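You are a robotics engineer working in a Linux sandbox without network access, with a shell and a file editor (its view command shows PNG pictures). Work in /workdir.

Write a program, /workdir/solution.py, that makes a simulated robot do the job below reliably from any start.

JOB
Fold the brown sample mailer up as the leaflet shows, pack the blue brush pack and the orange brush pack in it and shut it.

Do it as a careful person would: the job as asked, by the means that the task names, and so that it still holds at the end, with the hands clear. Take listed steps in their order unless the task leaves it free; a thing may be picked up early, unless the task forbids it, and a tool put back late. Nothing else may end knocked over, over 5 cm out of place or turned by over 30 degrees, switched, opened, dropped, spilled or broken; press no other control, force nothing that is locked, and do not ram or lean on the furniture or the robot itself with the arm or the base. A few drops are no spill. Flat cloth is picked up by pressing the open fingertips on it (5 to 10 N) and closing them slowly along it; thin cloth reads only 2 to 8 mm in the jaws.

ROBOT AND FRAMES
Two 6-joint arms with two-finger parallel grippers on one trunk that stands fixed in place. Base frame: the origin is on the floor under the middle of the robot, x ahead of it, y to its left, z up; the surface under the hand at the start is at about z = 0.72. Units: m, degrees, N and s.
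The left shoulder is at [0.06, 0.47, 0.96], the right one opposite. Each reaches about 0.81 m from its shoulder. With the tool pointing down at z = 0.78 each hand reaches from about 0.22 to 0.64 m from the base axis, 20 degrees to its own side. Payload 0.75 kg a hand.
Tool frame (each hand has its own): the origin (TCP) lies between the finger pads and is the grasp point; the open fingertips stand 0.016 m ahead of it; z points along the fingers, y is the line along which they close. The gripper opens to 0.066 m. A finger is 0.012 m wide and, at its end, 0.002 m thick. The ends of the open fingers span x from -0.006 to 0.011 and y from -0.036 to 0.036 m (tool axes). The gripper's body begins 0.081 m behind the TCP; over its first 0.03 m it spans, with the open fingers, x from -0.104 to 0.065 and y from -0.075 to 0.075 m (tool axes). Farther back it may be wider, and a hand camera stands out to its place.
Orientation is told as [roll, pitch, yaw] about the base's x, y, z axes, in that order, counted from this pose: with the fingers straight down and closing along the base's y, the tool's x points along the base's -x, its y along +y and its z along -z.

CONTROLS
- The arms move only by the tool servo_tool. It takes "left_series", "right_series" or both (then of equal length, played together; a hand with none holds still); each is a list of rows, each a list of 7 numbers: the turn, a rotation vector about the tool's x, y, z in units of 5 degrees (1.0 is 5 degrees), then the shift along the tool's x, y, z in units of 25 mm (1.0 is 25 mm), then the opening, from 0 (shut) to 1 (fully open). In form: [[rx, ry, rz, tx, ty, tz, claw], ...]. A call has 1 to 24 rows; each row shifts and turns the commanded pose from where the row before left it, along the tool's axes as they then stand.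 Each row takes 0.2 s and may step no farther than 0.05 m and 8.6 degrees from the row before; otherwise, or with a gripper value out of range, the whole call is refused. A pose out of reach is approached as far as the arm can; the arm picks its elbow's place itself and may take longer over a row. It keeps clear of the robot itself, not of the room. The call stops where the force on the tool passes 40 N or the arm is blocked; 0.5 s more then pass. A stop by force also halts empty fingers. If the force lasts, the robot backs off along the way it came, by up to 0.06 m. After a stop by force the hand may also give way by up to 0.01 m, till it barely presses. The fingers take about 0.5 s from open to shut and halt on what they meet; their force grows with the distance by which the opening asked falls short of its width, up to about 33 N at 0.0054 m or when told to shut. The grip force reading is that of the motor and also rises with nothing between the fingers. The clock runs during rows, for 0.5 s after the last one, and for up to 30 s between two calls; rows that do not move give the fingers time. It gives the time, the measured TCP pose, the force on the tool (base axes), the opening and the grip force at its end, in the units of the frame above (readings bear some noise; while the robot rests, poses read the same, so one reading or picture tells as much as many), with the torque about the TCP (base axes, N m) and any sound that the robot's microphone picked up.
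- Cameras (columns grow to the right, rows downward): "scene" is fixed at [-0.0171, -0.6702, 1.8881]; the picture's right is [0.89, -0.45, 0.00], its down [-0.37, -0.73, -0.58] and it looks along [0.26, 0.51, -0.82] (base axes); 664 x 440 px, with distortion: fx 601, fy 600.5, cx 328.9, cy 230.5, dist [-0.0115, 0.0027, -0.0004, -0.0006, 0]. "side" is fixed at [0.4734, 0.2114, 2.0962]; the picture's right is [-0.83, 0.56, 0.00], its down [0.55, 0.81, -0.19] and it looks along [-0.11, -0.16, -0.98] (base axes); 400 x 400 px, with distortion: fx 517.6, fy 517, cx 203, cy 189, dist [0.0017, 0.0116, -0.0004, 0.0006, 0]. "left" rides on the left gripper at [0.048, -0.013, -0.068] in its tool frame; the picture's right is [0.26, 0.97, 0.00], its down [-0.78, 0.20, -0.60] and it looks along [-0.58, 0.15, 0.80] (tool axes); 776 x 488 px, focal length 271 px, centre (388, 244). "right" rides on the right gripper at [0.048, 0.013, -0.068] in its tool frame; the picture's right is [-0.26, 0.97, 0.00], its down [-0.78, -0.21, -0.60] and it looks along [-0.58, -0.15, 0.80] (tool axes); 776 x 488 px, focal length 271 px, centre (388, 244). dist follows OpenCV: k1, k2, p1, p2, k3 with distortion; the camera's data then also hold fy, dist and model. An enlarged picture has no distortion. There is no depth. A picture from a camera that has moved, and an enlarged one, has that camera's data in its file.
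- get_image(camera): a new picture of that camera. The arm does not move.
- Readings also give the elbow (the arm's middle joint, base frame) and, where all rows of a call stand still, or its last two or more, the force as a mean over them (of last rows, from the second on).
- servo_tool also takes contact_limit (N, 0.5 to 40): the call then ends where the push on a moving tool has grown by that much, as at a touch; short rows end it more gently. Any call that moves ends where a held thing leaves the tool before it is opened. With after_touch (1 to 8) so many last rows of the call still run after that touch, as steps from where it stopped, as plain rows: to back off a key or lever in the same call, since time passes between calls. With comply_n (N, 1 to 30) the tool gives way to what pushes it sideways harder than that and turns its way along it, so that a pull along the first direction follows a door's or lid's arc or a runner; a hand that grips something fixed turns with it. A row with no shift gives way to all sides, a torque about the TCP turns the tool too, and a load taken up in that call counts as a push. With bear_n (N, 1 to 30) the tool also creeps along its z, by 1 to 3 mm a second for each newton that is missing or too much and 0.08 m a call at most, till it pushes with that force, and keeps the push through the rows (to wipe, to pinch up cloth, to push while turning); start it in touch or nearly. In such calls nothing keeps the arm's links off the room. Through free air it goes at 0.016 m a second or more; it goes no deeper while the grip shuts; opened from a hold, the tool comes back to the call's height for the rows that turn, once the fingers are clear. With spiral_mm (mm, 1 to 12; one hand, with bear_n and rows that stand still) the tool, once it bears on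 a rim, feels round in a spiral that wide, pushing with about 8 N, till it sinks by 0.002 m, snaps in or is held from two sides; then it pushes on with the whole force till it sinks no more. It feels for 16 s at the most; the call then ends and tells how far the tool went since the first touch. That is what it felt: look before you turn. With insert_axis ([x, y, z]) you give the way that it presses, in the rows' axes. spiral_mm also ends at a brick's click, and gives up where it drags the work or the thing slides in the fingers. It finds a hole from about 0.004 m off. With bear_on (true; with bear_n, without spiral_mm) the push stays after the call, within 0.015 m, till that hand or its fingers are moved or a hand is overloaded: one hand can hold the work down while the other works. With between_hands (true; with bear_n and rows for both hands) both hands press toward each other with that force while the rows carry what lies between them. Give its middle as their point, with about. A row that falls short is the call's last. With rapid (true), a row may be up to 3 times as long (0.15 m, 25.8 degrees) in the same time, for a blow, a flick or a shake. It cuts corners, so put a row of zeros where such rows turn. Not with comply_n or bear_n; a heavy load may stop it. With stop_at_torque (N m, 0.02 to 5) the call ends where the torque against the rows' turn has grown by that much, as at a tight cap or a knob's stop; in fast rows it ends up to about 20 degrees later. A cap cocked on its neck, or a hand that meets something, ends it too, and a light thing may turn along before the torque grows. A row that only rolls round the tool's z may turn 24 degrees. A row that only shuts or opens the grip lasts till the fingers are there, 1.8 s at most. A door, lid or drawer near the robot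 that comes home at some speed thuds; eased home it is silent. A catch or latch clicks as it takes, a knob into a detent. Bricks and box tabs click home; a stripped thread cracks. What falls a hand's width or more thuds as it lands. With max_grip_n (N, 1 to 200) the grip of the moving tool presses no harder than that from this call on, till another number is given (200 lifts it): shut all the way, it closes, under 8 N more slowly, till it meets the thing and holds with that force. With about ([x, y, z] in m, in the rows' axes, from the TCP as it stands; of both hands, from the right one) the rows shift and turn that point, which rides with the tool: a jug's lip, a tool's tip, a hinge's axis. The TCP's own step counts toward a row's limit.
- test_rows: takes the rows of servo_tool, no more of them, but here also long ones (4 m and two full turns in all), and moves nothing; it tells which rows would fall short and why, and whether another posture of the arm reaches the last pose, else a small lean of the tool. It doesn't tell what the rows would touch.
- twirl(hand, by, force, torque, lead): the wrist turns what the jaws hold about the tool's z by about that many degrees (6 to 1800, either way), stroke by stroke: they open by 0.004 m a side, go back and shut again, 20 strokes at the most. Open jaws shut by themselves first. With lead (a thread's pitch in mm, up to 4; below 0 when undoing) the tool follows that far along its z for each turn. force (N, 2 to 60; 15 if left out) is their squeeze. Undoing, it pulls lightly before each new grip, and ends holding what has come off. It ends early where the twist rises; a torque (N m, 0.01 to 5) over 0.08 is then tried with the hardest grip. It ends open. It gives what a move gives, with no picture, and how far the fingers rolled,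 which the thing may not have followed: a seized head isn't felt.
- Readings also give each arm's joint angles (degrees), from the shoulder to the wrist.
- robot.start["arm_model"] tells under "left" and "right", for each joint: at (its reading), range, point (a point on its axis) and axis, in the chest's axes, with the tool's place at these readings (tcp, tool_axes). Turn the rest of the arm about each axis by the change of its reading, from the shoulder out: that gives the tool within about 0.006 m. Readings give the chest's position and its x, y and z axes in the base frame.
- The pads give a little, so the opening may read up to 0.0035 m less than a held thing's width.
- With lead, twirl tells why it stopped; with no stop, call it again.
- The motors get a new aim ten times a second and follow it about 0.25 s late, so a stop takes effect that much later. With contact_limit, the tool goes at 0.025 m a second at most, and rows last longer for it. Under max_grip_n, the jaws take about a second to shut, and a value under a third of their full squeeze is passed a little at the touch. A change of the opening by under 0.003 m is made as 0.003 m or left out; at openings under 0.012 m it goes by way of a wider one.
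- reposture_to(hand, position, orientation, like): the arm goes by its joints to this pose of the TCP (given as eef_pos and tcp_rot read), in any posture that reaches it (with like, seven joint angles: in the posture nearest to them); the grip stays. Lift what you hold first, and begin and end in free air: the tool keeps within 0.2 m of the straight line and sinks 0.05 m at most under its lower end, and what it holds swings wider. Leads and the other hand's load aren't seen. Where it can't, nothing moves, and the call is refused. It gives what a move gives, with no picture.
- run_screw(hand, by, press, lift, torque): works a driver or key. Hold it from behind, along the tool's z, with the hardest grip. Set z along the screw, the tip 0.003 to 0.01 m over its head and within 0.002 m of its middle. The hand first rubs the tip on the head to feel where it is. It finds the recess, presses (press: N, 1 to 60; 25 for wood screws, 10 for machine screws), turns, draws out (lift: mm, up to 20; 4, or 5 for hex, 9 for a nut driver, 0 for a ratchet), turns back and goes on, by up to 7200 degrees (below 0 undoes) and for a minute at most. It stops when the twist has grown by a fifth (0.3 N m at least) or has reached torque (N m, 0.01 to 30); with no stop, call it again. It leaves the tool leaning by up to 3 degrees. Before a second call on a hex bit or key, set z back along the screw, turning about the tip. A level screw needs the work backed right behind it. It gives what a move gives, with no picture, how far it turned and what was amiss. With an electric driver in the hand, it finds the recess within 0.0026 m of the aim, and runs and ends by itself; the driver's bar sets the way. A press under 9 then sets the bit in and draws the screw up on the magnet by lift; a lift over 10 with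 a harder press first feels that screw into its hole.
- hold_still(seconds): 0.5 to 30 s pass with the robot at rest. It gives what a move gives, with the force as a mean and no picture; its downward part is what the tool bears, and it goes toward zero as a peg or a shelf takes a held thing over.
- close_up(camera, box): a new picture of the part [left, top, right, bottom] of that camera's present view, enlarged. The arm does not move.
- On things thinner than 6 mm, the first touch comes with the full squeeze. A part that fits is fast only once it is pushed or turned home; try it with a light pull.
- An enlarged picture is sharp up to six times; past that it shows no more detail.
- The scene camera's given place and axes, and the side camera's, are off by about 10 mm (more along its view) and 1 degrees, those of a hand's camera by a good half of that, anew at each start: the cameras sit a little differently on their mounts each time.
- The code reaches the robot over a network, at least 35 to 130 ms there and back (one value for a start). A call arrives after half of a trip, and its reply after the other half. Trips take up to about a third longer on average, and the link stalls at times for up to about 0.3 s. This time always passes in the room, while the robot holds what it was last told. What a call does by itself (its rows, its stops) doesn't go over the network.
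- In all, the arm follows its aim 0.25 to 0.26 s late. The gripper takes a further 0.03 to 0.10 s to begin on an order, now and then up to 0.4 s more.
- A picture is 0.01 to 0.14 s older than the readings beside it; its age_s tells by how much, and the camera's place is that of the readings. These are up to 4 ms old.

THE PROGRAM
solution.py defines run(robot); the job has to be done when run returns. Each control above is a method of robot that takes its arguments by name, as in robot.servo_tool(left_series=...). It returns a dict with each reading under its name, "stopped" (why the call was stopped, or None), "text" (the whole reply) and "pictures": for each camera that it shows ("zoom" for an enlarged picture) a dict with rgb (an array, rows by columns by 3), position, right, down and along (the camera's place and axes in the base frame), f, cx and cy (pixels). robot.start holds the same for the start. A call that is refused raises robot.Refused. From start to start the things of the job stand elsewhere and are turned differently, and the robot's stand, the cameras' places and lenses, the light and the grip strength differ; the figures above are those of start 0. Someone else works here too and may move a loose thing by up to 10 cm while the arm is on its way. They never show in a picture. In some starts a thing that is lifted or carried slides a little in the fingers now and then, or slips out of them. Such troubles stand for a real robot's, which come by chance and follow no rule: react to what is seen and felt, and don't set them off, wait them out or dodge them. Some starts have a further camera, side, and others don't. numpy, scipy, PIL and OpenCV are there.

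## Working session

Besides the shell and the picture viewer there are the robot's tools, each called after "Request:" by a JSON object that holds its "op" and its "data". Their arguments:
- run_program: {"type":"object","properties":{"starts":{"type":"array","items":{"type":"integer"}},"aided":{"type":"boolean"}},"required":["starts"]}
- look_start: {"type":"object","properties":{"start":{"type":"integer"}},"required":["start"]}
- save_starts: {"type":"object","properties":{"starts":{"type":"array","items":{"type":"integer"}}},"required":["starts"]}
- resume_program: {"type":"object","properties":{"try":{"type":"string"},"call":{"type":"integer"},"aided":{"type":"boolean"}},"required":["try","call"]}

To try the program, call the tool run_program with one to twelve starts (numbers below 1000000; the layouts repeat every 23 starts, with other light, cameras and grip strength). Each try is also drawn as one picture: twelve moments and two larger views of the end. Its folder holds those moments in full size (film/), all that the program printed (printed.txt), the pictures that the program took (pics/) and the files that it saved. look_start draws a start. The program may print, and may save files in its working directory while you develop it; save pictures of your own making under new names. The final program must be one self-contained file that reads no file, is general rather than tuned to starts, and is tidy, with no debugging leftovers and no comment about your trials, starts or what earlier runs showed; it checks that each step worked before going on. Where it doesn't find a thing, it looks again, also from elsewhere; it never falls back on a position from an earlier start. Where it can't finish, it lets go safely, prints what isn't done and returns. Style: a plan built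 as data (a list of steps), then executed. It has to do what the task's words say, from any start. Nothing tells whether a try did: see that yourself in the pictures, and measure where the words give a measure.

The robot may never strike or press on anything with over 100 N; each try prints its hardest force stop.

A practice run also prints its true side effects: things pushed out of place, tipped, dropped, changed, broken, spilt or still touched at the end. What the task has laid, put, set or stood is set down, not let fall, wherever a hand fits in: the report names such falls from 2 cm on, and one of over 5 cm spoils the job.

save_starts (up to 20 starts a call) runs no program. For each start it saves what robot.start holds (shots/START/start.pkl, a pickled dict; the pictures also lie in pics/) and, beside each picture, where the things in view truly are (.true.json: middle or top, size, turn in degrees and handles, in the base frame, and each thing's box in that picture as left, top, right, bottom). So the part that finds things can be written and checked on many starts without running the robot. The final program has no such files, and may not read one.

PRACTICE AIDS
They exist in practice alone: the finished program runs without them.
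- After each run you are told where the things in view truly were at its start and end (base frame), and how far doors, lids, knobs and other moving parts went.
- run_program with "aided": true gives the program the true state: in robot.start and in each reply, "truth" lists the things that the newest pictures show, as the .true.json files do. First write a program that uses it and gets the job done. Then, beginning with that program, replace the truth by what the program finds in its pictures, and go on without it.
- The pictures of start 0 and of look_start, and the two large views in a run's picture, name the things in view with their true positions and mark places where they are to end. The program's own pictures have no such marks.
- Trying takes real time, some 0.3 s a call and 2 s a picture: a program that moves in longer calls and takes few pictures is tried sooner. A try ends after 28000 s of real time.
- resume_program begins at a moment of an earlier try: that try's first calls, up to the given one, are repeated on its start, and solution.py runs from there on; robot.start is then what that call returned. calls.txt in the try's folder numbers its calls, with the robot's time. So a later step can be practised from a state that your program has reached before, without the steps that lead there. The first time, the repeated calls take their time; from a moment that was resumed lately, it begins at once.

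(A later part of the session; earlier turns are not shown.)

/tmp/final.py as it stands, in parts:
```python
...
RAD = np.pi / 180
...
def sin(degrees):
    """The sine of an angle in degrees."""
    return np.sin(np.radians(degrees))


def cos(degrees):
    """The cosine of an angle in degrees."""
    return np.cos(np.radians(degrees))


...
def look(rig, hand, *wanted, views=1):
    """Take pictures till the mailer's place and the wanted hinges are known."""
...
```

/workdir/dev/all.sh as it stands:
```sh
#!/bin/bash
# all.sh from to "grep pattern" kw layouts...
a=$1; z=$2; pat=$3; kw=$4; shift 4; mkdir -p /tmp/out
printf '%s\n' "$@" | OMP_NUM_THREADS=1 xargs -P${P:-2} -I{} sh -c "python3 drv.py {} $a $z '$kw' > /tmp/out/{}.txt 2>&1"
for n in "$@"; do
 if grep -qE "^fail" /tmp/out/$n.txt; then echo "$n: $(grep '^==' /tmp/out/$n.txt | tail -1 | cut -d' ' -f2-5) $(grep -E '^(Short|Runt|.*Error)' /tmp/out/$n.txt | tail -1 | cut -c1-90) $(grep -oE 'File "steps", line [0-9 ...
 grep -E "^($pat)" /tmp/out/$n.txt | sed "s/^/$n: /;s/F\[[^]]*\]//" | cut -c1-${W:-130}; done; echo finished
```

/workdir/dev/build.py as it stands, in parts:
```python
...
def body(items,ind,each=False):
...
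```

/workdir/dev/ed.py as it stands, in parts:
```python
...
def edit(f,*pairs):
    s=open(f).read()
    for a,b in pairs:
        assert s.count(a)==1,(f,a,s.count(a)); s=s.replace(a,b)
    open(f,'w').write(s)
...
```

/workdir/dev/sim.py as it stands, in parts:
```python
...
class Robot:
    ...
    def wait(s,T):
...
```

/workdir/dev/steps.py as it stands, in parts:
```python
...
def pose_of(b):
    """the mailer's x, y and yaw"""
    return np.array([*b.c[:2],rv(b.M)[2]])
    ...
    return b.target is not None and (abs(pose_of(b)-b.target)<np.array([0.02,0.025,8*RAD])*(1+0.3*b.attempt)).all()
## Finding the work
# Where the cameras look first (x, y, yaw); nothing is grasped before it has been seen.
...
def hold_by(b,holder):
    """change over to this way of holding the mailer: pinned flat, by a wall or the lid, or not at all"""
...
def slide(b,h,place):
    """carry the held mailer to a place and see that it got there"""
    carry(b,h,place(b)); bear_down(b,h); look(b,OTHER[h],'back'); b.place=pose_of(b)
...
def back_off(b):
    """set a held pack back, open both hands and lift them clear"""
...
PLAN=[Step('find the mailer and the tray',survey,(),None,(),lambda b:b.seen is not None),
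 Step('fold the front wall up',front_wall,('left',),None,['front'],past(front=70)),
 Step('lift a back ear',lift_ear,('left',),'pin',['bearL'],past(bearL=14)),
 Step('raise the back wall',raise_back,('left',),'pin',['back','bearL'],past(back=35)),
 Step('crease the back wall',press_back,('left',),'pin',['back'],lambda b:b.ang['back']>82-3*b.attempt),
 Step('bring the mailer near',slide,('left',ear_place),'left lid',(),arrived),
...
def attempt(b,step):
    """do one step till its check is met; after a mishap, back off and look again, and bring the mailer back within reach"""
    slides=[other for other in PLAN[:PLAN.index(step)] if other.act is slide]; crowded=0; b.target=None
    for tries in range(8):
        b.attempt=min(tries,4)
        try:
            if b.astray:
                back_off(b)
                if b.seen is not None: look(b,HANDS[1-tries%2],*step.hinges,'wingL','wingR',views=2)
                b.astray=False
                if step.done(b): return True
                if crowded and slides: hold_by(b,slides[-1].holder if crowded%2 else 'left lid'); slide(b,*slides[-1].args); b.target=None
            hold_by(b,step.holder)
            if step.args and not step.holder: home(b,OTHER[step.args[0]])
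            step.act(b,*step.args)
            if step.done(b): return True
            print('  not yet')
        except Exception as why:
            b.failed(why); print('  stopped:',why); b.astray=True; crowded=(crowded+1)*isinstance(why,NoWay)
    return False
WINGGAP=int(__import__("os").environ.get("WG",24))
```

```bash
cd /workdir/dev; sed -n 291,357p steps.py; cat main.py; cat drv.py t30.py
```

```text
def chain(h):
    """the panels of a hand's side wall, from the floor outward"""
    return [k+h[0].upper() for k in ('outer','top','inner')]
def on_flap(h,r,*angles,X=6):
    """a point under the inner wall when the side wall's hinges stand at these angles"""
    return point(chain(h)[2],dict(zip(chain(h),angles)),(X,SIDE[h]*r,-1.35))
def flap_finger(b,h,which,P,up,width):
    """a station for the upper (1) or lower (-1) finger of a hand that comes from the side"""
    s=SIDE[h]; return leaned(b,np.array(P,float),np.array([0,s*cos(up),sin(up)]),which*np.array([0,-s*sin(up),cos(up)]),width,dict.fromkeys(chain(h),0),most=32)
def raise_wall(b,h):
    """tip the mailer with the holding hand, get a finger under the side flap and lift the outer wall"""
    s=SIDE[h]; g=OTHER[h]; finger=lambda *v:flap_finger(b,h,-1,*v); level=b.arm[g].goal
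    enter=[finger((-24,s*y,z),45,66) for y,z in ((241,13),(208,11))]
    rise=[finger(on_flap(h,r,*A),up,66) for r,A,up in ((172,(12,1,1),42),(168,(30,2,1),38),(170,(50,3,2),32),(174,(72,4,3),28),(180,(90,9,6),26))]
    way=steer(b,h,enter+rise+[finger((6,s*y,z),up,66) for y,z,up in ((150,68,26),(215,60,30),(240,75,34))])
    b.bear(g,0); b.move(g,[(*tipped(b,*level),0)]); approach(b,h,way[0],50,10); b.note('before',h)
    b.move(h,way[1:2],step=0.008); b.note('in',h); b.bear(g,10); b.move(g,[(*level,0)])
    b.move(h,way[2:7],step=0.008); b.note('up',h); b.wait(2); b.move(h,way[7:],step=0.016); leave(b,h,70); b.note('raised',h); b.ang[chain(h)[0]]=47; look(b,h,chain(h)[0])
def square(b,h):
    """push the back wall upright by the lid and let it come back slowly, so that its ears lie low"""
    s=SIDE[h]; start=b.ang['back']+b.ang['lid']
    def at(a,gap=0,out=0): A={'back':min(a-b.ang['lid'],91),'lid':max(a-91,b.ang['lid'])}; return poke(b,point('lid',A,(208,s*(68+out),-3-gap)),A,['lid','tuck','wing'+h[0].upper()])
    way=steer(b,h,[at(start,22,25),at(start,14),at(90),at(99),at(90),at(80),at(80,10,25)],rigid=True)
    approach(b,h,way[0],40,20); b.move(h,way[1:4],step=0.012); b.note('pushed',h,az=90,el=10); b.wait(1)
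    b.move(h,way[4:6],step=0.005); b.move(h,way[6:]); leave(b,h,40,20); b.ang['back']=84; look(b,h,'back')
def wall_jaws(b,h,low,lean,width,outer=90,most=36):
    """a station with the outer fingertip on the outer wall and the jaws across the rolled wall"""
    s=SIDE[h]; n=h[0].upper(); P=point('outer'+n,{'outer'+n:outer},(4,s*(92+low),-1.35+min(0,lean)*0.2)); lean+=90-outer
    return leaned(b,P,np.array([0,s*sin(lean),cos(lean)]),np.array([0,s*cos(lean),-sin(lean)]),width,dict.fromkeys(chain(h)+['fear'+n,'bear'+n],0),most=most,step=4,pivot=20)
def wring(b,h):
    """pinch the double wall and lean the hand inward, which shears the inner wall down till its tab clicks"""
    s=SIDE[h]; g=OTHER[h]; b.jaws(h,12); a=b.arm[h]; p,R=a.goal; level=b.arm[g].goal; y=R[:,1]*np.sign(R[:,1]@b.M[:,1]*s); pivot=p+(y*4-R[:,2]*14)/1000; foot=b.c+b.M[:,1]*s*0.095
    def about(at,t,p,R): turn=ex(b.M[:,0]*s*t*RAD); return at+turn@(p-at),turn@R
    for t in (12,18,20):
        leant=about(pivot,t,p-y*(30*sin(max(t-6,0)))/2000,R); options=[about(foot,-tip,*leant) for tip in range(t+1)]
        tip=int(np.argmax(room_near(b,h,*map(np.array,zip(*options)),a.qg)[1][:t+1]>3)); b.jaws(h,0,18)
        if tip: b.bear(g,0)
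        b.move(h,[(*options[tip],0)],step=0.004,ang=3,other=tip and [(*about(foot,-tip,*level),0)]); b.fine('wrung %d'%tip,h); b.jaws(h,a.width+6); b.fine('eased',h)
        if tip: b.bear(g,10); b.move(h,[(p,R,a.claw)],other=[(*level,0)])
        if 'click' in b.heard: break
        b.move(h,[(p,R,16)])
    b.move(h,[(p,R,32)])
def roll_wall(b,h):
    """roll the wall top and the inner wall over the ears, between the jaws"""
    s=SIDE[h]; X=4; finger=lambda *v:flap_finger(b,h,*v); on=lambda *v:on_flap(h,*v,X=X); jaws=lambda *v:wall_jaws(b,h,*v)
    if b.ang['back']<84.5 or b.attempt or not b.latched: square(b,h)
    def pinch(bend,d,low,outer=90,slack=0):
        top=min(90,0.8*bend); y,z=(on(163+d,90,top,bend-top)-[0,s*94.6,low])[1:]; return jaws(low,np.degrees(np.arctan2(z,-s*y)),np.hypot(y,z)+slack,outer)
    outer,top,inner=[b.ang[k] for k in chain(h)]; fresh=top+inner<60
    if fresh:
        enter=[finger(-1,(X,s*250,35),36,32),finger(1,(X,s*205,58),36,32)]+[finger(1,on(192,*A),up,w) for A,up,w in (((48,3,2),32,36),((70,6,4),27,42),((88,12,8),22,46))]
        enter+=[pinch(*w) for w in ((45,30,52),(68,31,50),(90,32,44))]
    else: enter=[pinch(105,34,41,a,slack) for a,slack in ((outer-12,26),(outer,16),(72,8))]
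    way=steer(b,h,enter+[pinch(*w) for w in ((105,34,41),(120,37,37),(135,41,31),(148,46,26))]+[jaws(21,-6,w) for w in (28,20,14,8)]); b.heard=''
    approach(b,h,way[0],*((70,10) if fresh else (30,40))); b.note('before',h)
    for part in (way[1:-8],way[-8:-3],way[-3:]): b.move(h,part,step=0.008,max_grip_n=200); b.fine('roll',h)
    wring(b,h); leave(b,h,50,50); b.note('side done',h,az=200)
    b.ang.update(zip(chain(h),(90,82,98) if 'click' in b.heard else (52,38,70))); look(b,h,*chain(h))
def latched(b,h):
    """whether a side wall was seen to stand rolled in"""
    outer,top,inner=[b.ang[k] for k in chain(h)]
    if outer>80 and top+inner>155: b.latched.add(h); b.ang.update(zip(chain(h),(90,82,98)))
    return h in b.latched
## Packing
# A carried pack: its corners in the tool frame, and the waypoints back to where it lay.
Load=namedtuple('Load','corners way_back')
# Where a pack belongs (mm, mailer frame): its least X, its greatest offset in Y, and where and at what lean it is set down.
def run(robot):
    """carry the plan out, step by step"""
    b=Rig(robot)
    for i,step in enumerate(PLAN):
        print(step.what)
        if not attempt(b,step):
            print('Not done:','; '.join(step.what for step in PLAN[i:])); return back_off(b)
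    try: home(b,*HANDS)
    except (Short,robot.Refused): back_off(b)
    print('The mailer is packed and shut.')
import sys,os,traceback,time
import sim
for _f in ('lib0','kin','model','motion','plan','see','look','fit','track','packs','steps','aids'): exec(compile(open(f'/workdir/dev/{_f}.py').read(),_f,'exec'))
OFFLINE=True; EYES=os.environ.get('E'); CK=os.environ.get('CK','/tmp/ck'+'e'*bool(EYES)); EVENT=None
for _f in ['off']*(not EYES)+os.environ.get('X','').split(): exec(compile(open(f'/workdir/dev/{_f}.py').read(),_f,'exec'))
n,a,z=map(int,sys.argv[1:4]); kw=eval('dict(%s)'%(sys.argv[4] if len(sys.argv)>4 else ''))
r=sim.Robot(n,**kw); b=Rig(r); os.makedirs(CK,exist_ok=True); t0=time.time(); r.event=EVENT
if a:
    st,d=pickle.load(open(f'{CK}/{n}_{a}.pkl','rb')); r.restore(st); b.__dict__.update(d); b.seen=state_of(b)
try:
    for i in range(a,min(z,len(PLAN))):
        b.tag=i; print('==',i,PLAN[i].what,'t=%.0f calls=%d real %.0f'%(r.d.time,r.calls,time.time()-t0),flush=True); assert attempt(b,PLAN[i]),'gave up'
        if not os.environ.get('NOSAVE'): pickle.dump((r.state(),{k:v for k,v in b.__dict__.items() if k!='r'}),open(f'{CK}/{n}_{i+1}.pkl','wb'))
except Exception: print(traceback.format_exc(limit=-4)); b.note('fail',*HANDS,az=200)
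if r.frames: r.frames=r.frames[-16:]; r.sheet()
import sys,os,pickle,sim
for _f in ('lib0','kin','model','motion','plan','see','look','fit','track','packs','steps','aids','off'): exec(compile(open(f'/workdir/dev/{_f}.py').read(),_f,'exec'))
OFFLINE=True
r=sim.Robot(4); b=Rig(r); st,d=pickle.load(open('/tmp/ck/4_6.pkl','rb')); r.restore(st); b.__dict__.update(d)
def tell(R): return '(%.0f,%.0f,%.0f)'%(np.degrees(np.arccos(min(1,-R[2,2]))),np.degrees(np.arctan2(-R[1,2],-R[0,2])),np.degrees(np.arctan2(-R[1,0],-R[0,0])))
G={}; exec(open('/workdir/dev/final_062.py').read(),G)
print('real',tell(ex([0,0,5*RAD])@G['from_rpy']([0.1,-57.4,74.1])))
class Stop(Exception): pass
def approach(b,h,goal,*a): raise Stop
ways=[]
Rig.steered=lambda b,h,st,way,cost: ways.append((st,way,cost))
H=sys.argv[1]; N=H[0].upper(); b.ang.update(bearR=91*(H=="left"))
if H=="left": b.arm["left"].goal=fk("left",np.r_[HOME["left"],0,90,45]); b.arm["left"].qg=np.r_[HOME["left"],0,90,45]
rng=np.random.default_rng(0)
for k in range(int(sys.argv[2])):
    set_pose(b,np.array([0.347,0.124,-5*RAD])+rng.normal(size=3)*[0.012,0.03,5*RAD])
    b.ang.update(back=76+rng.normal()*2,lid=3+rng.normal()*2,**{"bear"+N:rng.normal()*5})
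    try: turn_ear(b,H,'back')
    except Stop: pass
    except Short: print("noway"); continue
    st,way,cost=ways[-1]; a=b.arm[H]; gaps_=[]
    Rs,ts=frames(b.ang) if 'frames' in globals() else panel_frames(b.ang); i=NAMES.index("wing"+N)
    for w,w1 in zip(way,way[1:]):
        g=99
        for u in np.linspace(0,1,6):
            p,R=fk(H,a.between(w,w1,u)); P=(p-b.c)@b.M*1000+hand_points(H,0)@(b.M.T@R).T
            q=(P-ts[i]*1000)@Rs[i]; uu=q[:,:2]+[130,240]; c=np.clip(uu,0,[419,479]); bes=OUTSIDE[i][c[:,0].astype(int),c[:,1].astype(int)]+abs(uu-c).sum(-1)
            g=min(g,np.hypot(bes,q[:,2]).min())
        gaps_.append(int(g))
    print('%.0f'%cost,*[tell(b.M.T@w[1]) for w in way[::3]],gaps_,'other',min(int(clearance(((w[0]-b.c)@b.M*1000+hand_points(H,0)@(b.M.T@w[1]).T)[None],{**b.ang,**x[3]},x[4])[0][0]) for w,x in zip(way,st)),'edge',min(int(edge_gap(((w[0]-b.c)@b.M*1000)[None],(b.M.T@w[1])[None],{**b.ang,**x[3]})[0]) for w,x in zip(way,st)),'room',min(int(room_near(b,H,w[0][None],w[1][None],w[3])[1][0]) for w in way))
```

```bash
cd /workdir/dev; for f in lib0 kin model motion plan see look fit track packs steps main; do diff bak7/$f.py $f.py; done; ls /tmp/ck | head -80 | tr '\n' ' '
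```

```text
57c57
<         s.r=robot; s.M=s.c=s.ang=s.seen=None; s.tray=s.leaflet=s.span=None; s.holder=s.load=s.target=None; s.astray=s.shut=False; s.heard=''; s.attempt=0; s.latched=set(); s.packs={}; s.arm={h:Arm(h) for h in HANDS}; s.take(robot.start)
---
>         s.r=robot; s.M=s.c=s.ang=s.seen=None; s.tray=s.leaflet=s.span=None; s.holder=s.load=s.target=s.place=None; s.astray=s.shut=False; s.heard=''; s.attempt=s.deeper=0; s.latched=set(); s.packs={}; s.arm={h:Arm(h) for h in HANDS}; s.take(robot.start)
70c70
<             if depth>1: raise Short(str(why))
---
>             if depth>1: raise NoWay(str(why))
29,31c29,31
< def edge_gap(p,R,angles):
<     """how far the cut edges keep from the body of hands at these poses (mm, mailer frame)"""
<     Rs,ts=panel_frames(angles); E=(np.einsum('nij,nj->ni',Rs[S_PANEL],S_POINT)+ts[S_PANEL])[S_HINGE<0][::2]*1000; q=(E[E[:,2]>12]-p[:,None])@R
---
> def edge_gap(p,R,angles,panels=NAMES):
>     """how far the cut edges of these panels keep from the body of hands at these poses (mm, mailer frame)"""
>     Rs,ts=panel_frames(angles); E=(np.einsum('nij,nj->ni',Rs[S_PANEL],S_POINT)+ts[S_PANEL])[(S_HINGE<0)&np.isin(S_PANEL,[NAMES.index(n) for n in panels])][::2]*1000; q=(E[E[:,2]>12]-p[:,None])@R
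215c215
<     way=steer(b,h,[front_grip(b,h,np.clip(2*out+18,30,66),max(0,out-25)),grip,borne(grip),*later,grip],rigid=True)
---
>     way=steer(b,h,[front_grip(b,h,np.clip(2*out+18,30 if b.latched else 48,66),max(0,out-25)),grip,borne(grip),*later,grip],rigid=True)
226c226
<     way=steer(b,h,[lid_grip(b,h,start,150,44),lid_grip(b,h,start,60,44),grip]+carried(b,grip,ear_place(b)[2::3]),rigid=True)
---
>     way=steer(b,h,[lid_grip(b,h,start,150,66),lid_grip(b,h,start,60,66),grip]+carried(b,grip,ear_place(b)[2::3]),rigid=True)
256a257
>     if take is take_lid and abs(b.finger(h,UPWARD)[1])>75: raise Short('the jaws hold only a wing')
277c278
<     carry(b,h,place(b)); bear_down(b,h); look(b,OTHER[h],'back')
---
>     carry(b,h,place(b)); bear_down(b,h); look(b,OTHER[h],'back'); b.place=pose_of(b)
284c285,286
<         return poke(b,P+UPWARD*rise,{panel:a},[panel])
---
>         station=poke(b,P+UPWARD*rise,{panel:a},[panel]); wing=edge_gap((station[0]-b.c)@b.M*1000,ATTITUDES,b.ang,['wing'+h[0].upper()])
>         return (*station[:5],(np.maximum(WINGGAP-wing,0)/4)**2)
398c400,401
<     b.move(h,way[:1],step=0.015,free=True); b.jaws(h,0,18); b.note('pack gripped',h); p,R=a.pose; corners=(pack_corners(near)-p)@R
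---
>     b.move(h,[(way[0][0]-UPWARD*b.deeper/1000,*way[0][1:])],step=0.015,free=True); b.jaws(h,0,18); b.note('pack gripped',h); p,R=a.pose; corners=(pack_corners(near)-p)@R
>     if a.width<5: b.deeper=min(b.deeper+7,14)
531a535
> WINGGAP=int(__import__("os").environ.get("WG",24))
0_1.pkl 0_10.pkl 0_11.pkl 0_12.pkl 0_13.pkl 0_14.pkl 0_15.pkl 0_16.pkl 0_17.pkl 0_18.pkl 0_19.pkl 0_2.pkl 0_20.pkl 0_21.pkl 0_22.pkl 0_23.pkl 0_24.pkl 0_3.pkl 0_4.pkl 0_5.pkl 0_6.pkl 0_7.pkl 0_8.pkl 0_9.pkl 10_1.pkl 10_10.pkl 10_11.pkl 10_12.pkl 10_13.pkl 10_14.pkl 10_15.pkl 10_16.pkl 10_17.pkl 10_18.pkl 10_19.pkl 10_2.pkl 10_20.pkl 10_21.pkl 10_22.pkl 10_23.pkl 10_24.pkl 10_3.pkl 10_4.pkl 10_5.pkl 10_6.pkl 10_7.pkl 10_8.pkl 10_9.pkl 11_1.pkl 11_10.pkl 11_11.pkl 11_12.pkl 11_13.pkl 11_14.pkl 11_15.pkl 11_16.pkl 11_17.pkl 11_18.pkl 11_19.pkl 11_2.pkl 11_20.pkl 11_21.pkl 11_22.pkl 11_23.pkl 11_24.pkl 11_3.pkl 11_4.pkl 11_5.pkl 11_6.pkl 11_7.pkl 11_8.pkl 11_9.pkl 12_1.pkl 12_10.pkl 12_11.pkl 12_12.pkl 12_13.pkl 12_14.pkl 12_15.pkl 12_16.pkl 
```

```bash
cd /workdir/dev; cat > /tmp/e.py <<'EOF'
import sys; sys.path.insert(0,'/workdir/dev')
from ed import *
edit('steps.py',
("""WINGGAP=int(__import__("os").environ.get("WG",24))""",""),
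("np.maximum(WINGGAP-wing,0)","np.maximum(26-wing,0)"),
("""## Finding the work""","""def strayed(b):
    \"\"\"whether the mailer was seen far from where it was last slid to\"\"\"
    return b.place is not None and (abs(pose_of(b)-b.place)>[0.035,0.055,13*RAD]).any()
## Finding the work"""),
("""    slides=[other for other in PLAN[:PLAN.index(step)] if other.act is slide]; crowded=0; b.target=None
""","""    slides=[other for other in PLAN[:PLAN.index(step)] if other.act is slide]; crowded=0; b.target=None
    def fetch(holder): hold_by(b,holder); slide(b,*slides[-1].args); b.target=None
"""),
("""                if crowded and slides: hold_by(b,slides[-1].holder if crowded%2 else 'left lid'); slide(b,*slides[-1].args); b.target=None
""","""                if crowded and slides: fetch(slides[-1].holder if crowded%2 else 'left lid')
            if step.holder and step.act is not slide and strayed(b): fetch(slides[-1].holder)
"""))
EOF
python3 /tmp/e.py; tail -24 steps.py; cat ed.py; cat off.py | head -40; grep -n "def look" -A28 track.py look.py | head -80
```

```text
 Step('shut the lid',shut_lid,('left',),None,['lid','tuck'],lambda b:b.shut and b.ang['lid']>82 and b.ang['tuck']>75)]
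def attempt(b,step):
    """do one step till its check is met; after a mishap, back off and look again, and bring the mailer back within reach"""
    slides=[other for other in PLAN[:PLAN.index(step)] if other.act is slide]; crowded=0; b.target=None
    def fetch(holder): hold_by(b,holder); slide(b,*slides[-1].args); b.target=None
    for tries in range(8):
        b.attempt=min(tries,4)
        try:
            if b.astray:
                back_off(b)
                if b.seen is not None: look(b,HANDS[1-tries%2],*step.hinges,'wingL','wingR',views=2)
                b.astray=False
                if step.done(b): return True
                if crowded and slides: fetch(slides[-1].holder if crowded%2 else 'left lid')
            if step.holder and step.act is not slide and strayed(b): fetch(slides[-1].holder)
            hold_by(b,step.holder)
            if step.args and not step.holder: home(b,OTHER[step.args[0]])
            step.act(b,*step.args)
            if step.done(b): return True
            print('  not yet')
        except Exception as why:
            b.failed(why); print('  stopped:',why); b.astray=True; crowded=(crowded+1)*isinstance(why,NoWay)
    return False

import re
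def edit(f,*pairs):
    s=open(f).read()
    for a,b in pairs:
        assert s.count(a)==1,(f,a,s.count(a)); s=s.replace(a,b)
    open(f,'w').write(s)
def cut(f,start,end,new=''):
    s=open(f).read(); i=s.index(start); k=s.index(end,i) if end else len(s); open(f,'w').write(s[:i]+new+s[k:])
"""truth instead of pictures, for quick offline checks"""
def look(b,h,*wanted,views=1):
    x=b.truth(); pose,b.ang=unpack(x); set_pose(b,pose); b.seen=x
def glance(b,h): pass
def snap(b,h): return None
def true_pack(b,name):
    B=b.r.d.body(name.split()[0]); return Pack(B.xpos.copy(),B.xmat.reshape(3,3)@ex([0,0,np.pi/2]),FLAT)
def fit_pack(b,views,name,rough): return 1,true_pack(b,name)
def locate_pack(b,h,name,near): b.packs[name]=true_pack(b,name); b.found(name,b.packs[name]); return b.packs[name]
def survey(b):
    for h in HANDS: b.swing(h,np.r_[HOME[h],0,90,45]); b.jaws(h,66)
    look(b,0); t=b.T['black sample tray']; b.tray=np.array([*t['centre'][:2],np.radians(t['yaw'])]); note_room(b)
PLAN[0]=PLAN[0]._replace(act=survey)
track.py:48:def look(b,h,*wanted,views=1):
track.py-49-    """take pictures till the mailer's place and the wanted hinges are known"""
track.py-50-    prior,spread=state_of(b),spreads(b,wanted); known=np.diag(1/spread**2); seen,used=[],[]; b.want(*wanted)
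track.py-51-    free=sorted((n for n in HINGES if n not in latched_hinges(b)),key=lambda n:n not in wanted); before=np.r_[prior[:3],b.seen[3:]]; found=False
track.py-52-    limits=np.r_[1.5,1.5,0.8,[2.2 if n in wanted and n in free and not n.startswith(('top','inner','lid')) else 99 for n in HINGES]]
track.py-53-    for _ in range(views+3):
track.py-54-        used.append(best_view(b,h,wanted,known,used))
track.py-55-        try: travel(b,h,used[-1],66)
track.py-56-        except Short: continue
track.py-57-        seen.append(snap(b,h)); fit=Fit(seen,prior,spread); x=fit.solve(free,before,*[b.seen]*found)
track.py-58-        if not fit.good:
track.py-59-            seen.append(gaze(b,h,patch(b.c,(0.18,0.22),TABLE+0.04),(0.4,0.46,0.52),seen)); spread[:3]=60,60,20
track.py-60-            fit=Fit(seen,prior,spread); x=fit.search(free,before)
track.py-61-        b.verdict(fit,x,wanted)
track.py-62-        if not fit.good: continue
track.py-63-        pose,b.ang=unpack(x); set_pose(b,pose); b.seen=x[:19]; known=np.linalg.inv(fit.vague); found=True
track.py-64-        if len(seen)>=views and (np.diag(fit.vague)<limits**2).all(): break
track.py-65-    if not found: raise Short('the mailer is not to be seen')
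track.py-66-def glance(b,h):
track.py-67-    """make sure, from where the hand is, that the mailer is still in its place"""
track.py-68-    b.want('glance'); prior=state_of(b); fit=Fit([snap(b,h)],prior,spreads(b)); x=fit.solve(()); b.verdict(fit,x,())
track.py-69-    if len(fit.hits)>40 and (fit.hits.mean()<0.5 or (abs(x[:3]-prior[:3])>[6,8,4]).any()): raise Short('the mailer has been moved')
```

```bash
cd /workdir/dev; python3 - <<'EOF'
from ed import *
edit('steps.py',("    def fetch(holder): hold_by(b,holder); slide(b,*slides[-1].args); b.target=None\n","    def fetch(holder): b.place=None; hold_by(b,holder); slide(b,*slides[-1].args); b.target=None\n"))
EOF
grep -n "event" sim.py; for f in e20 e21 e22 e23 e24; do echo "-- $f"; cat $f.py | cut -c1-260; done; (nice ./all.sh 0 24 "  stopped|   Short|  not yet" "mu_f=0.9,mu_c=0.7,mu_t=0.6" 4 18 > /tmp/o1.txt 2>&1 &)
```

```text
72:    def state(s): return copy.deepcopy(({k:v for k,v in s.__dict__.items() if k not in('m','d','frames','start','gname','event')},s.d.qpos.copy(),s.d.qvel.copy(),s.d.time))
180:        if getattr(s,'event',None): s.event(s)
-- e20
def run(robot):
    b=Rig(robot)
    for h in HANDS: b.arm[h].cal=np.array(CALS[12,h]); b.arm[h].goal=b.arm[h].pose
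    try:
        for st in STEPS[:3]:
            print('==',st[0].__name__,*st[1:],b.last['clock']); st[0](b,*st[1:]); b.shot(st[0].__name__,half=0.3)
    except Exception as e:
        import traceback; print(traceback.format_exc(limit=-3)); b.note('fail',*HANDS)
-- e21
from ed import *
edit('steps.py',
("    for h in hands: travel(b,h,np.r_[HOME[h],b.arm[h].qg[3:]])",
 "    for h in hands:\n        if abs(b.arm[h].qg[:3]-HOME[h]).max()>3: travel(b,h,np.r_[HOME[h],b.arm[h].qg[3:]])"),
("    if b.holder==holder: return\n    h=holder if holder in HANDS else 'right'\n    if holder=='pin': pin(b,h); b.holder=holder; return\n    home(b,OTHER[h]); look(b,h,'front');",
 "    if b.holder==holder: return\n    h=holder if holder in HANDS else 'right'; home(b,OTHER[h])\n    if holder=='pin': pin(b,h); b.holder=holder; return\n    look(b,h,'front');"),
("            hold_by(b,step.holder); step.act(b,*step.args)",
 "            hold_by(b,step.holder)\n            if step.args and not step.holder: home(b,OTHER[step.args[0]])\n            step.act(b,*step.args)"),
("; del b.packs[name]; home(b,OTHER[h])\n","; del b.packs[name]\n"),
("for tilt in (0,6,12,16)","for tilt in (12,14,16)"),
("(tilt/5)**2","((tilt-12)/3)**2"),
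("pack_step(PACKS[1],-14,10)","pack_step(PACKS[1],-11,12)"),
)
-- e22
from ed import *
cut('steps.py','def pack_way(','def at_back(','''def pack_way(b,h,pack,X,lean):
    """the waypoints that take a pack to its place, with the hand leaning away from the lid"""
    M=upright(pack.axes); wide=2*pack.half[0]
    ways=[(M@ex([0,0,end*np.pi]),attitude(np.array([0,-sin(t),cos(t)]),np.array([0,m,0.])),ex([0,side*RAD,0]),ex([-tilt*RAD,0,0])@ex([0,-lean*RAD,0]),np.array([0,y,pack.half[2]-11]),((t-30)/18)**2+(side/4)**2+((tilt-12)/3)**2+(y/50)**2)
          for end in (0,1) for t in range(6,55,8) for m in (1,-1) for side in (0,7,-7,14,-14) for tilt in (12,16) for y in (-42,-20)]
    E,R,S,T,grip,dislike=map(np.array,zip(*ways)); turn=lambda R,P:np.einsum('nij,nj->ni',R,P); low=abs(T[:,2])@pack.half
    pick=lambda rise,width:(pack.centre+turn(E,grip+UPWARD*(rise+abs(S[:,2,:1])*wide/4)-S@R@[4,0,16])/1000,E@S@R,width,{},(),dislike*(rise==0))
    put=lambda X,Y,rise:(b.c+(turn(T,grip-R@[4,0,16])+[X,Y,4+rise]+UPWARD*low[:,None])@b.M.T/1000,b.M@T@R,wide+6,{},(),0)
    aside=put(-20,-250,75); lifted=pick(50 if (pack.centre-b.c)@b.M[:,1]<-0.15 else 95,wide)
    return steer(b,h,[pick(0,wide+20),lifted,(aside[0],*lifted[1:]),aside,put(X-20,2,85),put(X-4,2,55),put(X,2,0)],keep=1200,rigid=True,turn=180)
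def two_tips(b,P,width):
    """a station for both fingertips, side by side along the packs, round a point inside the mailer"""
    return leaned(b,P+np.array([0,width/2,0]),np.array([-sin(12),0,cos(12)]),np.array([0,1.,0]),width,{},most=20,step=4)
def drag_pack(b,h,name):
    """draw a pack away from the walls with two fingertips on its top"""
    P=boxed(b,name); top=P[np.argsort(P[:,2])[4:]].mean(0); shift=np.array([max(0,-35-P[:,0].min()),-top[1],0]); del b.packs[name]; top[0]=np.clip(top[0],-18,22)
    way=steer(b,h,[two_tips(b,Q,30) for Q in ((top[0]-10,top[1],78),top+UPWARD*4,top+shift)],rigid=True)
    approach(b,h,way[0],40); b.move(h,way[1:2]); b.press(h,(0,0,-4)); b.move(h,[b.here(h,shift*1.1)],step=0.003); b.note('dragged',h,az=180,el=70); leave(b,h,40,60)
def carry_pack(b,h,name,X,lean):
    """pick a pack up and set it down in the mailer"""
    a=b.arm[h]; pack=b.packs.pop(name); wide=2*pack.half[0]; way=pack_way(b,h,pack,X,lean); hover(b,h,way[0],60)
    b.want(name); worth,near=fit_pack(b,[snap(b,h)],name,pack); b.found(name,near,worth); turn=upright(near.axes)@upright(pack.axes).T
    if worth<0.3 or np.linalg.norm((near.centre-pack.centre)[:2])>0.012 or turn[0,0]<cos(10): raise Short('the %s has been moved'%name)
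    way[:2]=[(np.r_[near.centre[:2],pack.centre[2]]+turn@(p-pack.centre),turn@R,*rest) for p,R,*rest in way[:2]]
    b.move(h,way[:1],step=0.015,free=True); b.jaws(h,0,18); b.note('pack gripped',h); p,R=a.pose; corners=(pack_corners(near)-p)@R
    for i,w in enumerate(way[1:],1):
        if not wide-6<a.width<wide+6: raise Short('the %s is not in the jaws'%name)
        b.load=Load(corners,shut_jaws(way[i-1::-1]))
        if i==len(way)-2: glance(b,h)
        b.move(h,shut_jaws([w]),step=0.008 if i==len(way)-1 else 0.02,ang=7,resume=False)
    b.note('pack down',h,az=-90,el=10); b.load=None; b.send({h:[(a.qc,width) for width in wide+np.array([-3,1,5,8])]})
    b.move(h,[b.here(h,(0,0,25)),b.here(h,(-10,0,90))]); b.note('pack in',h,az=180,el=70)
def pack_in(b,h,name,X,lean):
    """bring a pack to its place in the mailer, wherever it lies"""
    look(b,h,'back','lid'); pack=locate_pack(b,h,name,b.packs[name].centre if name in b.packs else b.tray)
    if packed(b,name): return
    drag_pack(b,h,name) if over_floor(b,pack) else carry_pack(b,h,name,X,lean)
    look(b,h); locate_pack(b,h,name,b.c)
''')
edit('steps.py',("del b.packs[name]\n    at=lambda X,z:leaned(b,np.array([X,P[:,1].mean()+22,z]),np.array([-sin(12),0,cos(12)]),np.array([0,1.,0]),44,{},most=20,step=4)","del b.packs[name]; at=lambda X,z:two_tips(b,(X,P[:,1].mean(),z),44)"))
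edit('plan.py',("    j=0; way=[]\n","    if total[0]>1e4: raise Short('no way for the %s hand'%h)\n    j=0; way=[]\n"))
-- e23
from ed import *
edit('steps.py',
('def pack_way(b,h,pack,X,lean):\n    """the waypoints that take a pack to its place, with the hand leaning away from the lid"""','def pack_way(b,h,pack,place,lean,tilts):\n    """the waypoints that take a pack to a place (mm, mailer frame), far end first and 
("for tilt in (12,16) for y in (-42,-20)]","for tilt in tilts for y in (-42,-20)]"),("((tilt-12)/3)**2","((tilt-tilts[0])/3)**2"),
("    put=lambda X,Y,rise:(b.c+(turn(T,grip-R@[4,0,16])+[X,Y,4+rise]+UPWARD*low[:,None])@b.M.T/1000,b.M@T@R,wide+6,{},(),0)\n    aside=put(-20,-250,75);",
 "    put=lambda P:(b.c+(turn(T,grip-R@[4,0,16])+P+UPWARD*low[:,None])@b.M.T/1000,b.M@T@R,wide+6,{},(),0)\n    aside=put((-20,-250,80));"),
("aside,put(X-20,2,85),put(X-4,2,55),put(X,2,0)],keep=1200,rigid=True,turn=180)\n",
 '''aside]+[put(np.add(place,over)) for over in ((-20,0,85),(-4,0,55),0)],keep=1200,rigid=True,turn=180)
def stopover(b):
    """a free place on the table between the hands (mm, mailer frame)"""
    places=block(range(-80,121,10),range(-420,-199,10),(1,)); room=block((-35,0,35),np.linspace(-75,75,7),(0,))
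    for place in places[np.argsort(np.linalg.norm(places-[-20,-250,0],axis=1))]:
        if tray_gap(b,placed((place+room)[:,:2]/1000,pose_of(b)))>0.012: return place
    raise Short('no free place on the table')
'''),
('"""pick a pack up and set it down in the mailer"""','"""pick a pack up and set it down in the mailer or, where no grip serves at both ends, on the table nearer to it"""'),
("wide=2*pack.half[0]; way=pack_way(b,h,pack,X,lean); hover(b,h,way[0],60)\n    b.want(name);","wide=2*pack.half[0]\n    try: way=pack_way(b,h,pack,(X,2,4),lean,(12,16))\n    except Short: way=pack_way(b,h,pack,stopover(b),0,(0,))\n    hover(b,h,way[0],60); b.
)
-- e24
from ed import *
edit('steps.py',
("    drag_pack(b,h,name) if over_floor(b,pack) else carry_pack(b,h,name,X,lean)\n","    if over_floor(b,pack): home(b,h); h=OTHER[h]; drag_pack(b,h,name)\n    else: carry_pack(b,h,name,X,lean)\n"),
("    P=boxed(b,name); slack=3*b.attempt\n    return (abs(P)<[58,90,58]).all() and abs(P[:,1].mean())<9+slack and P[:,0].min()>-44-slack","    P=boxed(b,name)\n    return (abs(P)<[58,90,58]).all() and abs(P[:,1].mean())<9+b.attempt and P[:,0].min()>-44-b.attem
("        acts+=[lambda h=h:b.jaws(h,min(66,b.arm[h].width+24)),lambda h=h:b.move(h,[b.here(h,back=40)]),lambda h=h:b.move(h,[b.here(h,(0,0,60))]),lambda h=h:home(b,h)]",
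 "        low=b.arm[h].goal[0][2]<TABLE+0.25; acts+=[lambda h=h:b.jaws(h,min(66,b.arm[h].width+24))]\n        acts+=[lambda h=h:b.move(h,[b.here(h,back=40)]),lambda h=h:b.move(h,[b.here(h,(0,0,60))])]*int(low)+[lambda h=h:home(b,h)]"),
)
```

```bash
cd /workdir/dev; sed -n 55,95p sim.py | cut -c1-240; sed -n 170,190p sim.py | cut -c1-200; ls /tmp/*.py; grep -l "EVENT" /tmp/*.py *.py
```

```text
    return f'''<mujoco><compiler angle="radian" autolimits="true"/><option timestep="0.002" integrator="implicitfast" cone="elliptic" impratio="10" iterations="30" noslip_iterations="3" tolerance="1e-7"><flag multiccd="enable"/></option>
<default><geom solref=".006 1" solimp=".95 .99 .001" friction="{mu_c}"/></default><asset>{"".join(mesh)}</asset><worldbody>
<geom name="table" type="plane" pos="{lo+.4} .1 .72" size=".4 .8 .002" friction="{mu_t}" rgba=".75 .75 .75 1"/><geom name="platform" type="box" pos="0.04 0 .70" size=".12 .6 .133" rgba=".4 .4 .4 1"/>
<geom name="leaflet" type="box" pos="{hi+.047} .15 .865" euler="0 .3 0" size=".002 .25 .15" rgba="1 1 .9 1"/>{blank}{things}{arms}</worldbody><actuator>{act}</actuator><equality>{eq}</equality><contact>{exc}</contact></mujoco>'''
class Robot:
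    class Refused(Exception): pass
    def __init__(s,n,err=0,seed=0,mu_t=0.5,mu_f=0.5,mu_c=0.5):
        s.m=m=mujoco.MjModel.from_xml_string(build(LAY[n],mu_t,mu_f,mu_c)); s.d=d=mujoco.MjData(m); rng=np.random.default_rng(seed)
        s.hq=np.array([m.joint(k).qposadr[0] for k in HINGES]); s.set=np.zeros(len(HINGES)); s.latched=set(); s.worked=np.zeros(len(HINGES)); s.hj=np.array([m.joint(k).id for k in HINGES]); s.k0=m.jnt_stiffness[s.hj].copy()
        s.qi={h:np.array([m.joint(h+str(i)).qposadr[0] for i in range(6)]) for h in ('left','right')}; s.vi={h:np.array([m.joint(h+str(i)).dofadr[0] for i in range(6)]) for h in s.qi}
        s.ai={h:m.actuator(h+'0').id for h in s.qi}; s.bias={h:rng.normal(0,1,6)*err*np.array([.08,.08,.08,.2,.2,.4]) for h in s.qi}
        s.cmd={'left':(np.array([.33,.12,1.04]),FINGERS_DOWN),'right':(np.array([.39,-.25,1.04]),FINGERS_DOWN)}; s.aim={}; s.now={}; s.claw={}; s.jaw={}; s.hits={}; s.label=''; s.calls=0; s.frames=[]
        for h in s.qi:
            s.aim[h]=ik(h,*s.cmd[h]); s.now[h]=s.aim[h].copy(); d.qpos[s.qi[h]]=np.radians(s.aim[h]+s.bias[h]); s.claw[h]=1; s.jaw[h]=0.033
            for k in 'pm': d.qpos[m.joint(h+'f'+k).qposadr[0]]=0.033
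        s.gname=[m.geom(i).name.replace('front0','front').replace('front1','front').replace('front2','front').rstrip('01234') for i in range(m.ngeom)]; s.maxgrip={h:200 for h in s.qi}
        s.wait(0.5); d.time=0; s.start=s.reply(None)
    def state(s): return copy.deepcopy(({k:v for k,v in s.__dict__.items() if k not in('m','d','frames','start','gname','event')},s.d.qpos.copy(),s.d.qvel.copy(),s.d.time))
    def restore(s,st): st[0].pop('gname',0); s.__dict__.update(copy.deepcopy(st[0])); s.d.qpos[:]=st[1]; s.d.qvel[:]=st[2]; s.d.time=st[3]; s.wait(0.1); s.start=s.reply(None)
    def wait(s,T):
        m,d=s.m,s.d
        for _ in range(int(round(T/0.1))):
            ff={}
            for h in s.qi:
                g=gravity(h,s.now[h]); ff[h]=SIM_SAG*g+np.array([0,0.15,-0.1,0,0,0])+s.bias[h]; m.dof_frictionloss[s.vi[h]]=SIM_KP*(SIM_PLAY+SIM_PL*abs(g))
                F=min(45,s.maxgrip[h]); m.actuator_forcerange[s.ai[h]+6]=(-F,66)
            for k in range(5):
                for h in s.qi:
                    s.now[h]+=(s.aim[h]-s.now[h])*0.16; d.ctrl[s.ai[h]:s.ai[h]+6]=np.radians(s.now[h]+ff[h])
                    v=0.0013 if s.maxgrip[h]>100 else 0.0006
                    s.jaw[h]+=np.clip((s.claw[h]*0.033 if s.claw[h]>0.001 else -0.003)-s.jaw[h],-v,v); d.ctrl[s.ai[h]+6]=s.jaw[h]
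                th=np.degrees(d.qpos[s.hq]); e=th-s.set
                up=0.52*th-4.5; dn=th+np.maximum(8,0.3*s.set+8)
                s.set=np.where(e>0,np.maximum(s.set,up),np.minimum(s.set,dn)); s.set+=np.where(e>0,np.maximum(0.585*th-3-s.set,0),0)*0.02/1.3
                s.worked=np.maximum(s.worked,th); m.jnt_stiffness[s.hj]=s.k0*(0.5+1.25*np.exp(-s.worked/30)); m.dof_frictionloss[m.jnt_dofadr[s.hj]]=s.k0*0.5*0.08
                for n in 'LR':
                    i=[HINGES.index(k+n) for k in ('outer','top','inner')]
                    if n not in s.latched and th[i[0]]>84 and th[i].sum()>266 and th[i[1:]].sum()>174 and th[i[1]]>76: s.latched.add(n); s.sound='heard: click'
                    if n in s.latched: s.set[i]=(92,92,92)
                m.qpos_spring[s.hq]=np.radians(s.set); mujoco.mj_step(m,d,10)
            s.scan()
            q=np.stack([(v-c)@u*k+size/2,-(v-c)@w*k+size/2,(v-c)@e],1); H=ConvexHull(v)
            for eq in np.unique(H.equations.round(5),axis=0):
                if eq[:3]@e<=0.01: continue
                p=q[abs(v@eq[:3]+eq[3])<3e-5]
                if len(p)<3: continue
                poly=cv2.convexHull(np.round(p[:,:2]*16).astype(np.int32)); mk=np.zeros((size,size),np.uint8); cv2.fillConvexPoly(mk,poly,1,shift=4); cv2.polylines(mk,[poly],True,2,1,shift=4)
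                nu,nw,ne=eq[:3]@u,eq[:3]@w,eq[:3]@e; i=np.nonzero(mk); z=np.clip(p[0,2]-((X[i]-p[0,0])*nu-(Y[i]-p[0,1])*nw)/k/ne,p[:,2].min(),p[:,2].max()); ok=z>zb[i]; j=(i[0][ok],i[1][ok])
                zb[j]=z[ok]; im[j]=np.clip(col*255*(0.8+0.4*eq[:3]@unit([-.4,.3,.85])),0,255)*np.where(mk[j]==2,0.6,1)[:,None]
        cv2.putText(im,tag,(3,14),0,0.45,(200,0,0),1); s.frames.append(im)
    def get_image(s,camera):
        if getattr(s,'event',None): s.event(s)
        mp,mR={'left':(np.array([0.0475,-0.0126,-0.0687]),ex([-0.5440,-0.4179,1.2643])),'right':(np.array([0.0475,0.0126,-0.0674]),ex([-0.4483,-0.5819,1.7593]))}[camera]
        b=s.d.body(camera); R=b.xmat.reshape(3,3); Rc,pc=R@mR,b.xpos+R@mp; W,H,f=776*2,488*2,271*2; im=np.full((H,W,3),120,np.uint8); zb=np.zeros((H,W),np.float32); cx,cy=388*2+.5,244*2+.5
        for n,v,col in s.faces():
            if n in [camera+'.'+k for k in ('cam','rail','motor','mount','wrist','fore2')]: continue
            col=np.array((180,142,104) if n.rstrip('LR') in [k.rstrip('LR') for k in NAMES]+['tab'] else {'table':(170,166,160),'leaflet':(220,220,215),'blue':(50,90,200),'orange':(240,120,30),'platfo
            q=(v-pc)@Rc
            if q[:,2].max()<0.01: continue
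            for eq in np.unique(ConvexHull(q).equations.round(5),axis=0):
                if eq[3]<=1e-5: continue
                p=q[abs(q@eq[:3]+eq[3])<4e-5]
/tmp/e.py
/tmp/final.py
/tmp/pick.py
/tmp/q.py
/tmp/sheet.py
/tmp/t.py
/tmp/tl.py
drv.py
```

```bash
cd /workdir/dev; cat > tp.py <<'EOF'
_attempt=attempt; _first=[True]
def attempt(b,step):
    if _first[0]:
        _first[0]=False
        if b.place is None: b.place=pose_of(b)
        back_off(b); d=b.r.d; j=b.r.m.jnt_qposadr[b.r.m.body('floor').jntadr[0]]; x,y,yaw=eval(os.environ['TP'])
        d.qpos[j:j+2]=x,y; d.qpos[j+3:j+7]=np.cos(yaw*RAD/2),0,0,np.sin(yaw*RAD/2); b.r.wait(0.5); look(b,'left'); print('teleported',pose_of(b),b.place); b.astray=True
    return _attempt(b,step)
EOF
sed -n 25,54p sim.py | cut -c1-220; sleep 150; cat /tmp/o1.txt
```

```text
                v=np.array([(*p,z) for p in o for z in (-1.35,1.35)])/1000; mesh.append(f'<mesh name="front{k}" vertex="{V(v)}"/>'); g+=f'<geom name="front{k}" type="mesh" mesh="front{k}" mass="{ConvexHull(o).volume*0.7e
        if n=='floor': g=''.join(f'<geom name="floor{i}" type="box" pos="{x} {y} 0" size="{a} {b} .00135" mass="{4*a*b*0.7}" friction="{mu_c}" rgba=".7 .5 .3 1"/>' for i,(x,y,a,b) in enumerate([(0,0,.0109,.0848),(.0312,0
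        if n.startswith('inner'): g+=f'<geom name="tab{n[-1]}" type="box" pos="0 {np.sign(o[0,1])*.2245} 0" size=".009 .0025 .0012" mass="1e-4" friction="{mu_c}" rgba=".7 .3 .3 1"/>'
        kids=''.join(panel(m) for m in NAMES if PANELS[m][0]==n)
        if par is None:
            x,y,a=lay['m']; return f'<body name="floor" pos="{x} {y} .72135" euler="0 0 {a}"><freejoint name="floor"/>{g}{kids}</body>'
        k=0.16*(HLEN[n.rstrip('LR')]/106)**0.5
        return f'<body name="{n}"><joint name="{n}" pos="{h[0]/1000} {h[1]/1000} 0" axis="{ax[0]} {ax[1]} 0" stiffness="{k}" damping="{k*0.03}" armature="4e-5" frictionloss="0.005" solreffriction=".004 1" solimpfriction=
    blank=panel('floor')
    for sg,nm in ((1,'p'),(-1,'m')):
        v=[(x,sg*y,z) for z,xs,ys in ((16,(-1,9),(0,2)),(-4,(-9,16),(0,10.6))) for x in xs for y in ys]; mesh.append(f'<mesh name="tip{nm}" vertex="{V(np.array(v)/1000)}"/>')
        v=[(x,sg*y,z) for z,xs,ys in ((-4,(-9,16),(1,10.6)),(-40,(-24,30),(4.4,26)),(-50,(-28,34),(5,26)),(-70,(-28,34),(6.7,26))) for x in xs for y in ys]; mesh.append(f'<mesh name="fin{nm}" vertex="{V(np.array(v)/1000)
    arms=''; act=''; eq=''; exc=''
    for h,sg in (('left',1),('right',-1)):
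        J=lambda i,ax:f'<joint name="{h}{i}" axis="{ax}" armature="{0.25 if i<3 else 0.04}" solreffriction=".004 1" solimpfriction=".999 .9999 .001" frictionloss="0.1"/>'
        C=f'contype="{2 if sg>0 else 4}" conaffinity="{5 if sg>0 else 3}" friction="{mu_f}" rgba="{".3 .3 .5 1" if sg>0 else ".3 .5 .3 1"}" density="300" priority="1" solref=".004 1" solimp=".99 .998 .001"'
        fing=''.join(f'<body name="{h}f{nm}" gravcomp="1"><joint name="{h}f{nm}" type="slide" axis="0 {s} 0" range="0 .033" armature="0.5" damping="1"/><geom name="{h}.tip{nm}" type="mesh" mesh="tip{nm}" {C}/><geom name=
        arms+=f'''<body name="{h}0" pos=".06 {.47*sg} .96" gravcomp="1">{J(0,f"0 0 {-sg}")}<inertial pos="0 0 0" mass=".5" diaginertia=".01 .01 .01"/>
<body gravcomp="1">{J(1,"0 1 0")}<geom name="{h}.upper" type="box" pos="0 0 .15" size=".02 .04 .15" {C}/><body pos=".06 0 .3" gravcomp="1">{J(2,"0 1 0")}<geom name="{h}.fore" type="box" pos="0 0 .1" size=".025 .04 .1" {C
<body pos="0 0 .3" gravcomp="1">{J(3,f"0 0 {-sg}")}<geom name="{h}.fore2" type="box" pos="0 0 -.04" size=".025 .04 .06" {C}/><body gravcomp="1">{J(4,"0 1 0")}<geom name="{h}.wrist" type="box" pos="0 0 .035" size=".03 .04
<body name="{h}" pos="0 0 {HAND}" gravcomp="1">{J(5,f"0 0 {-sg}")}<geom name="{h}.rail" type="box" pos="0 0 -.085" size=".03 .076 .015" {C}/><geom name="{h}.motor" type="box" pos="0 0 -.115" size=".03 .035 .015" {C}/>
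<geom name="{h}.cam" type="box" pos=".048 {-sg*0.013} -.0835" size=".018 .014 .012" {C}/><geom name="{h}.mount" type="box" pos="-.067 0 -.108" size=".037 .024 .027" {C}/>{fing}</body></body></body></body></body></body>''
        for i in range(6): act+=f'<position name="{h}{i}" joint="{h}{i}" kp="{SIM_KP[i]*57.3}" kv="{SIM_KP[i]*57.3*0.08}"/>'
        act+=f'<position name="{h}g" joint="{h}fp" kp="24000" kv="300" forcerange="-66 66"/>'
        eq+=f'<joint joint1="{h}fp" joint2="{h}fm" solref=".004 1" solimp=".99 .999 .001"/>'; exc+=f'<exclude body1="{h}fp" body2="{h}fm"/>'
    P=S_POINT[:,:2]@ex([0,0,lay['m'][2]])[:2,:2].T+lay['m'][:2]; lo,hi=P[:,0].min()-0.012,P[:,0].max()+0.025
    x,y,a=lay['tray']
    things=f'<body name="tray" pos="{x} {y} .722" euler="0 0 {np.radians(a)}"><freejoint/><geom name="tray" type="box" size=".085 .095 .002" mass=".12" rgba=".15 .15 .15 1"/>'
    things+=''.join(f'<geom name="tray.{i}" type="box" pos="{p}" size="{s}" mass=".005" rgba=".15 .15 .15 1"/>' for i,(p,s) in enumerate((('.083 0 .004','.002 .095 .002'),('-.083 0 .004','.002 .095 .002'),('0 .093 .004',
    for (x,y,a),n,c in zip(lay['packs'],('blue','orange'),('.2 .3 .8 1','.9 .4 .1 1')): things+=f'<body name="{n}" pos="{x} {y} .733" euler="0 0 {np.radians(a)}"><freejoint/><geom name="{n}" type="box" size=".0675 .019 .
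```

```bash
cd /workdir/dev; sleep 45; cat /tmp/o1.txt; tail -3 /tmp/out/4.txt /tmp/out/18.txt | cut -c1-200
```

```text
finished
tail: option used in invalid context -- 3
```

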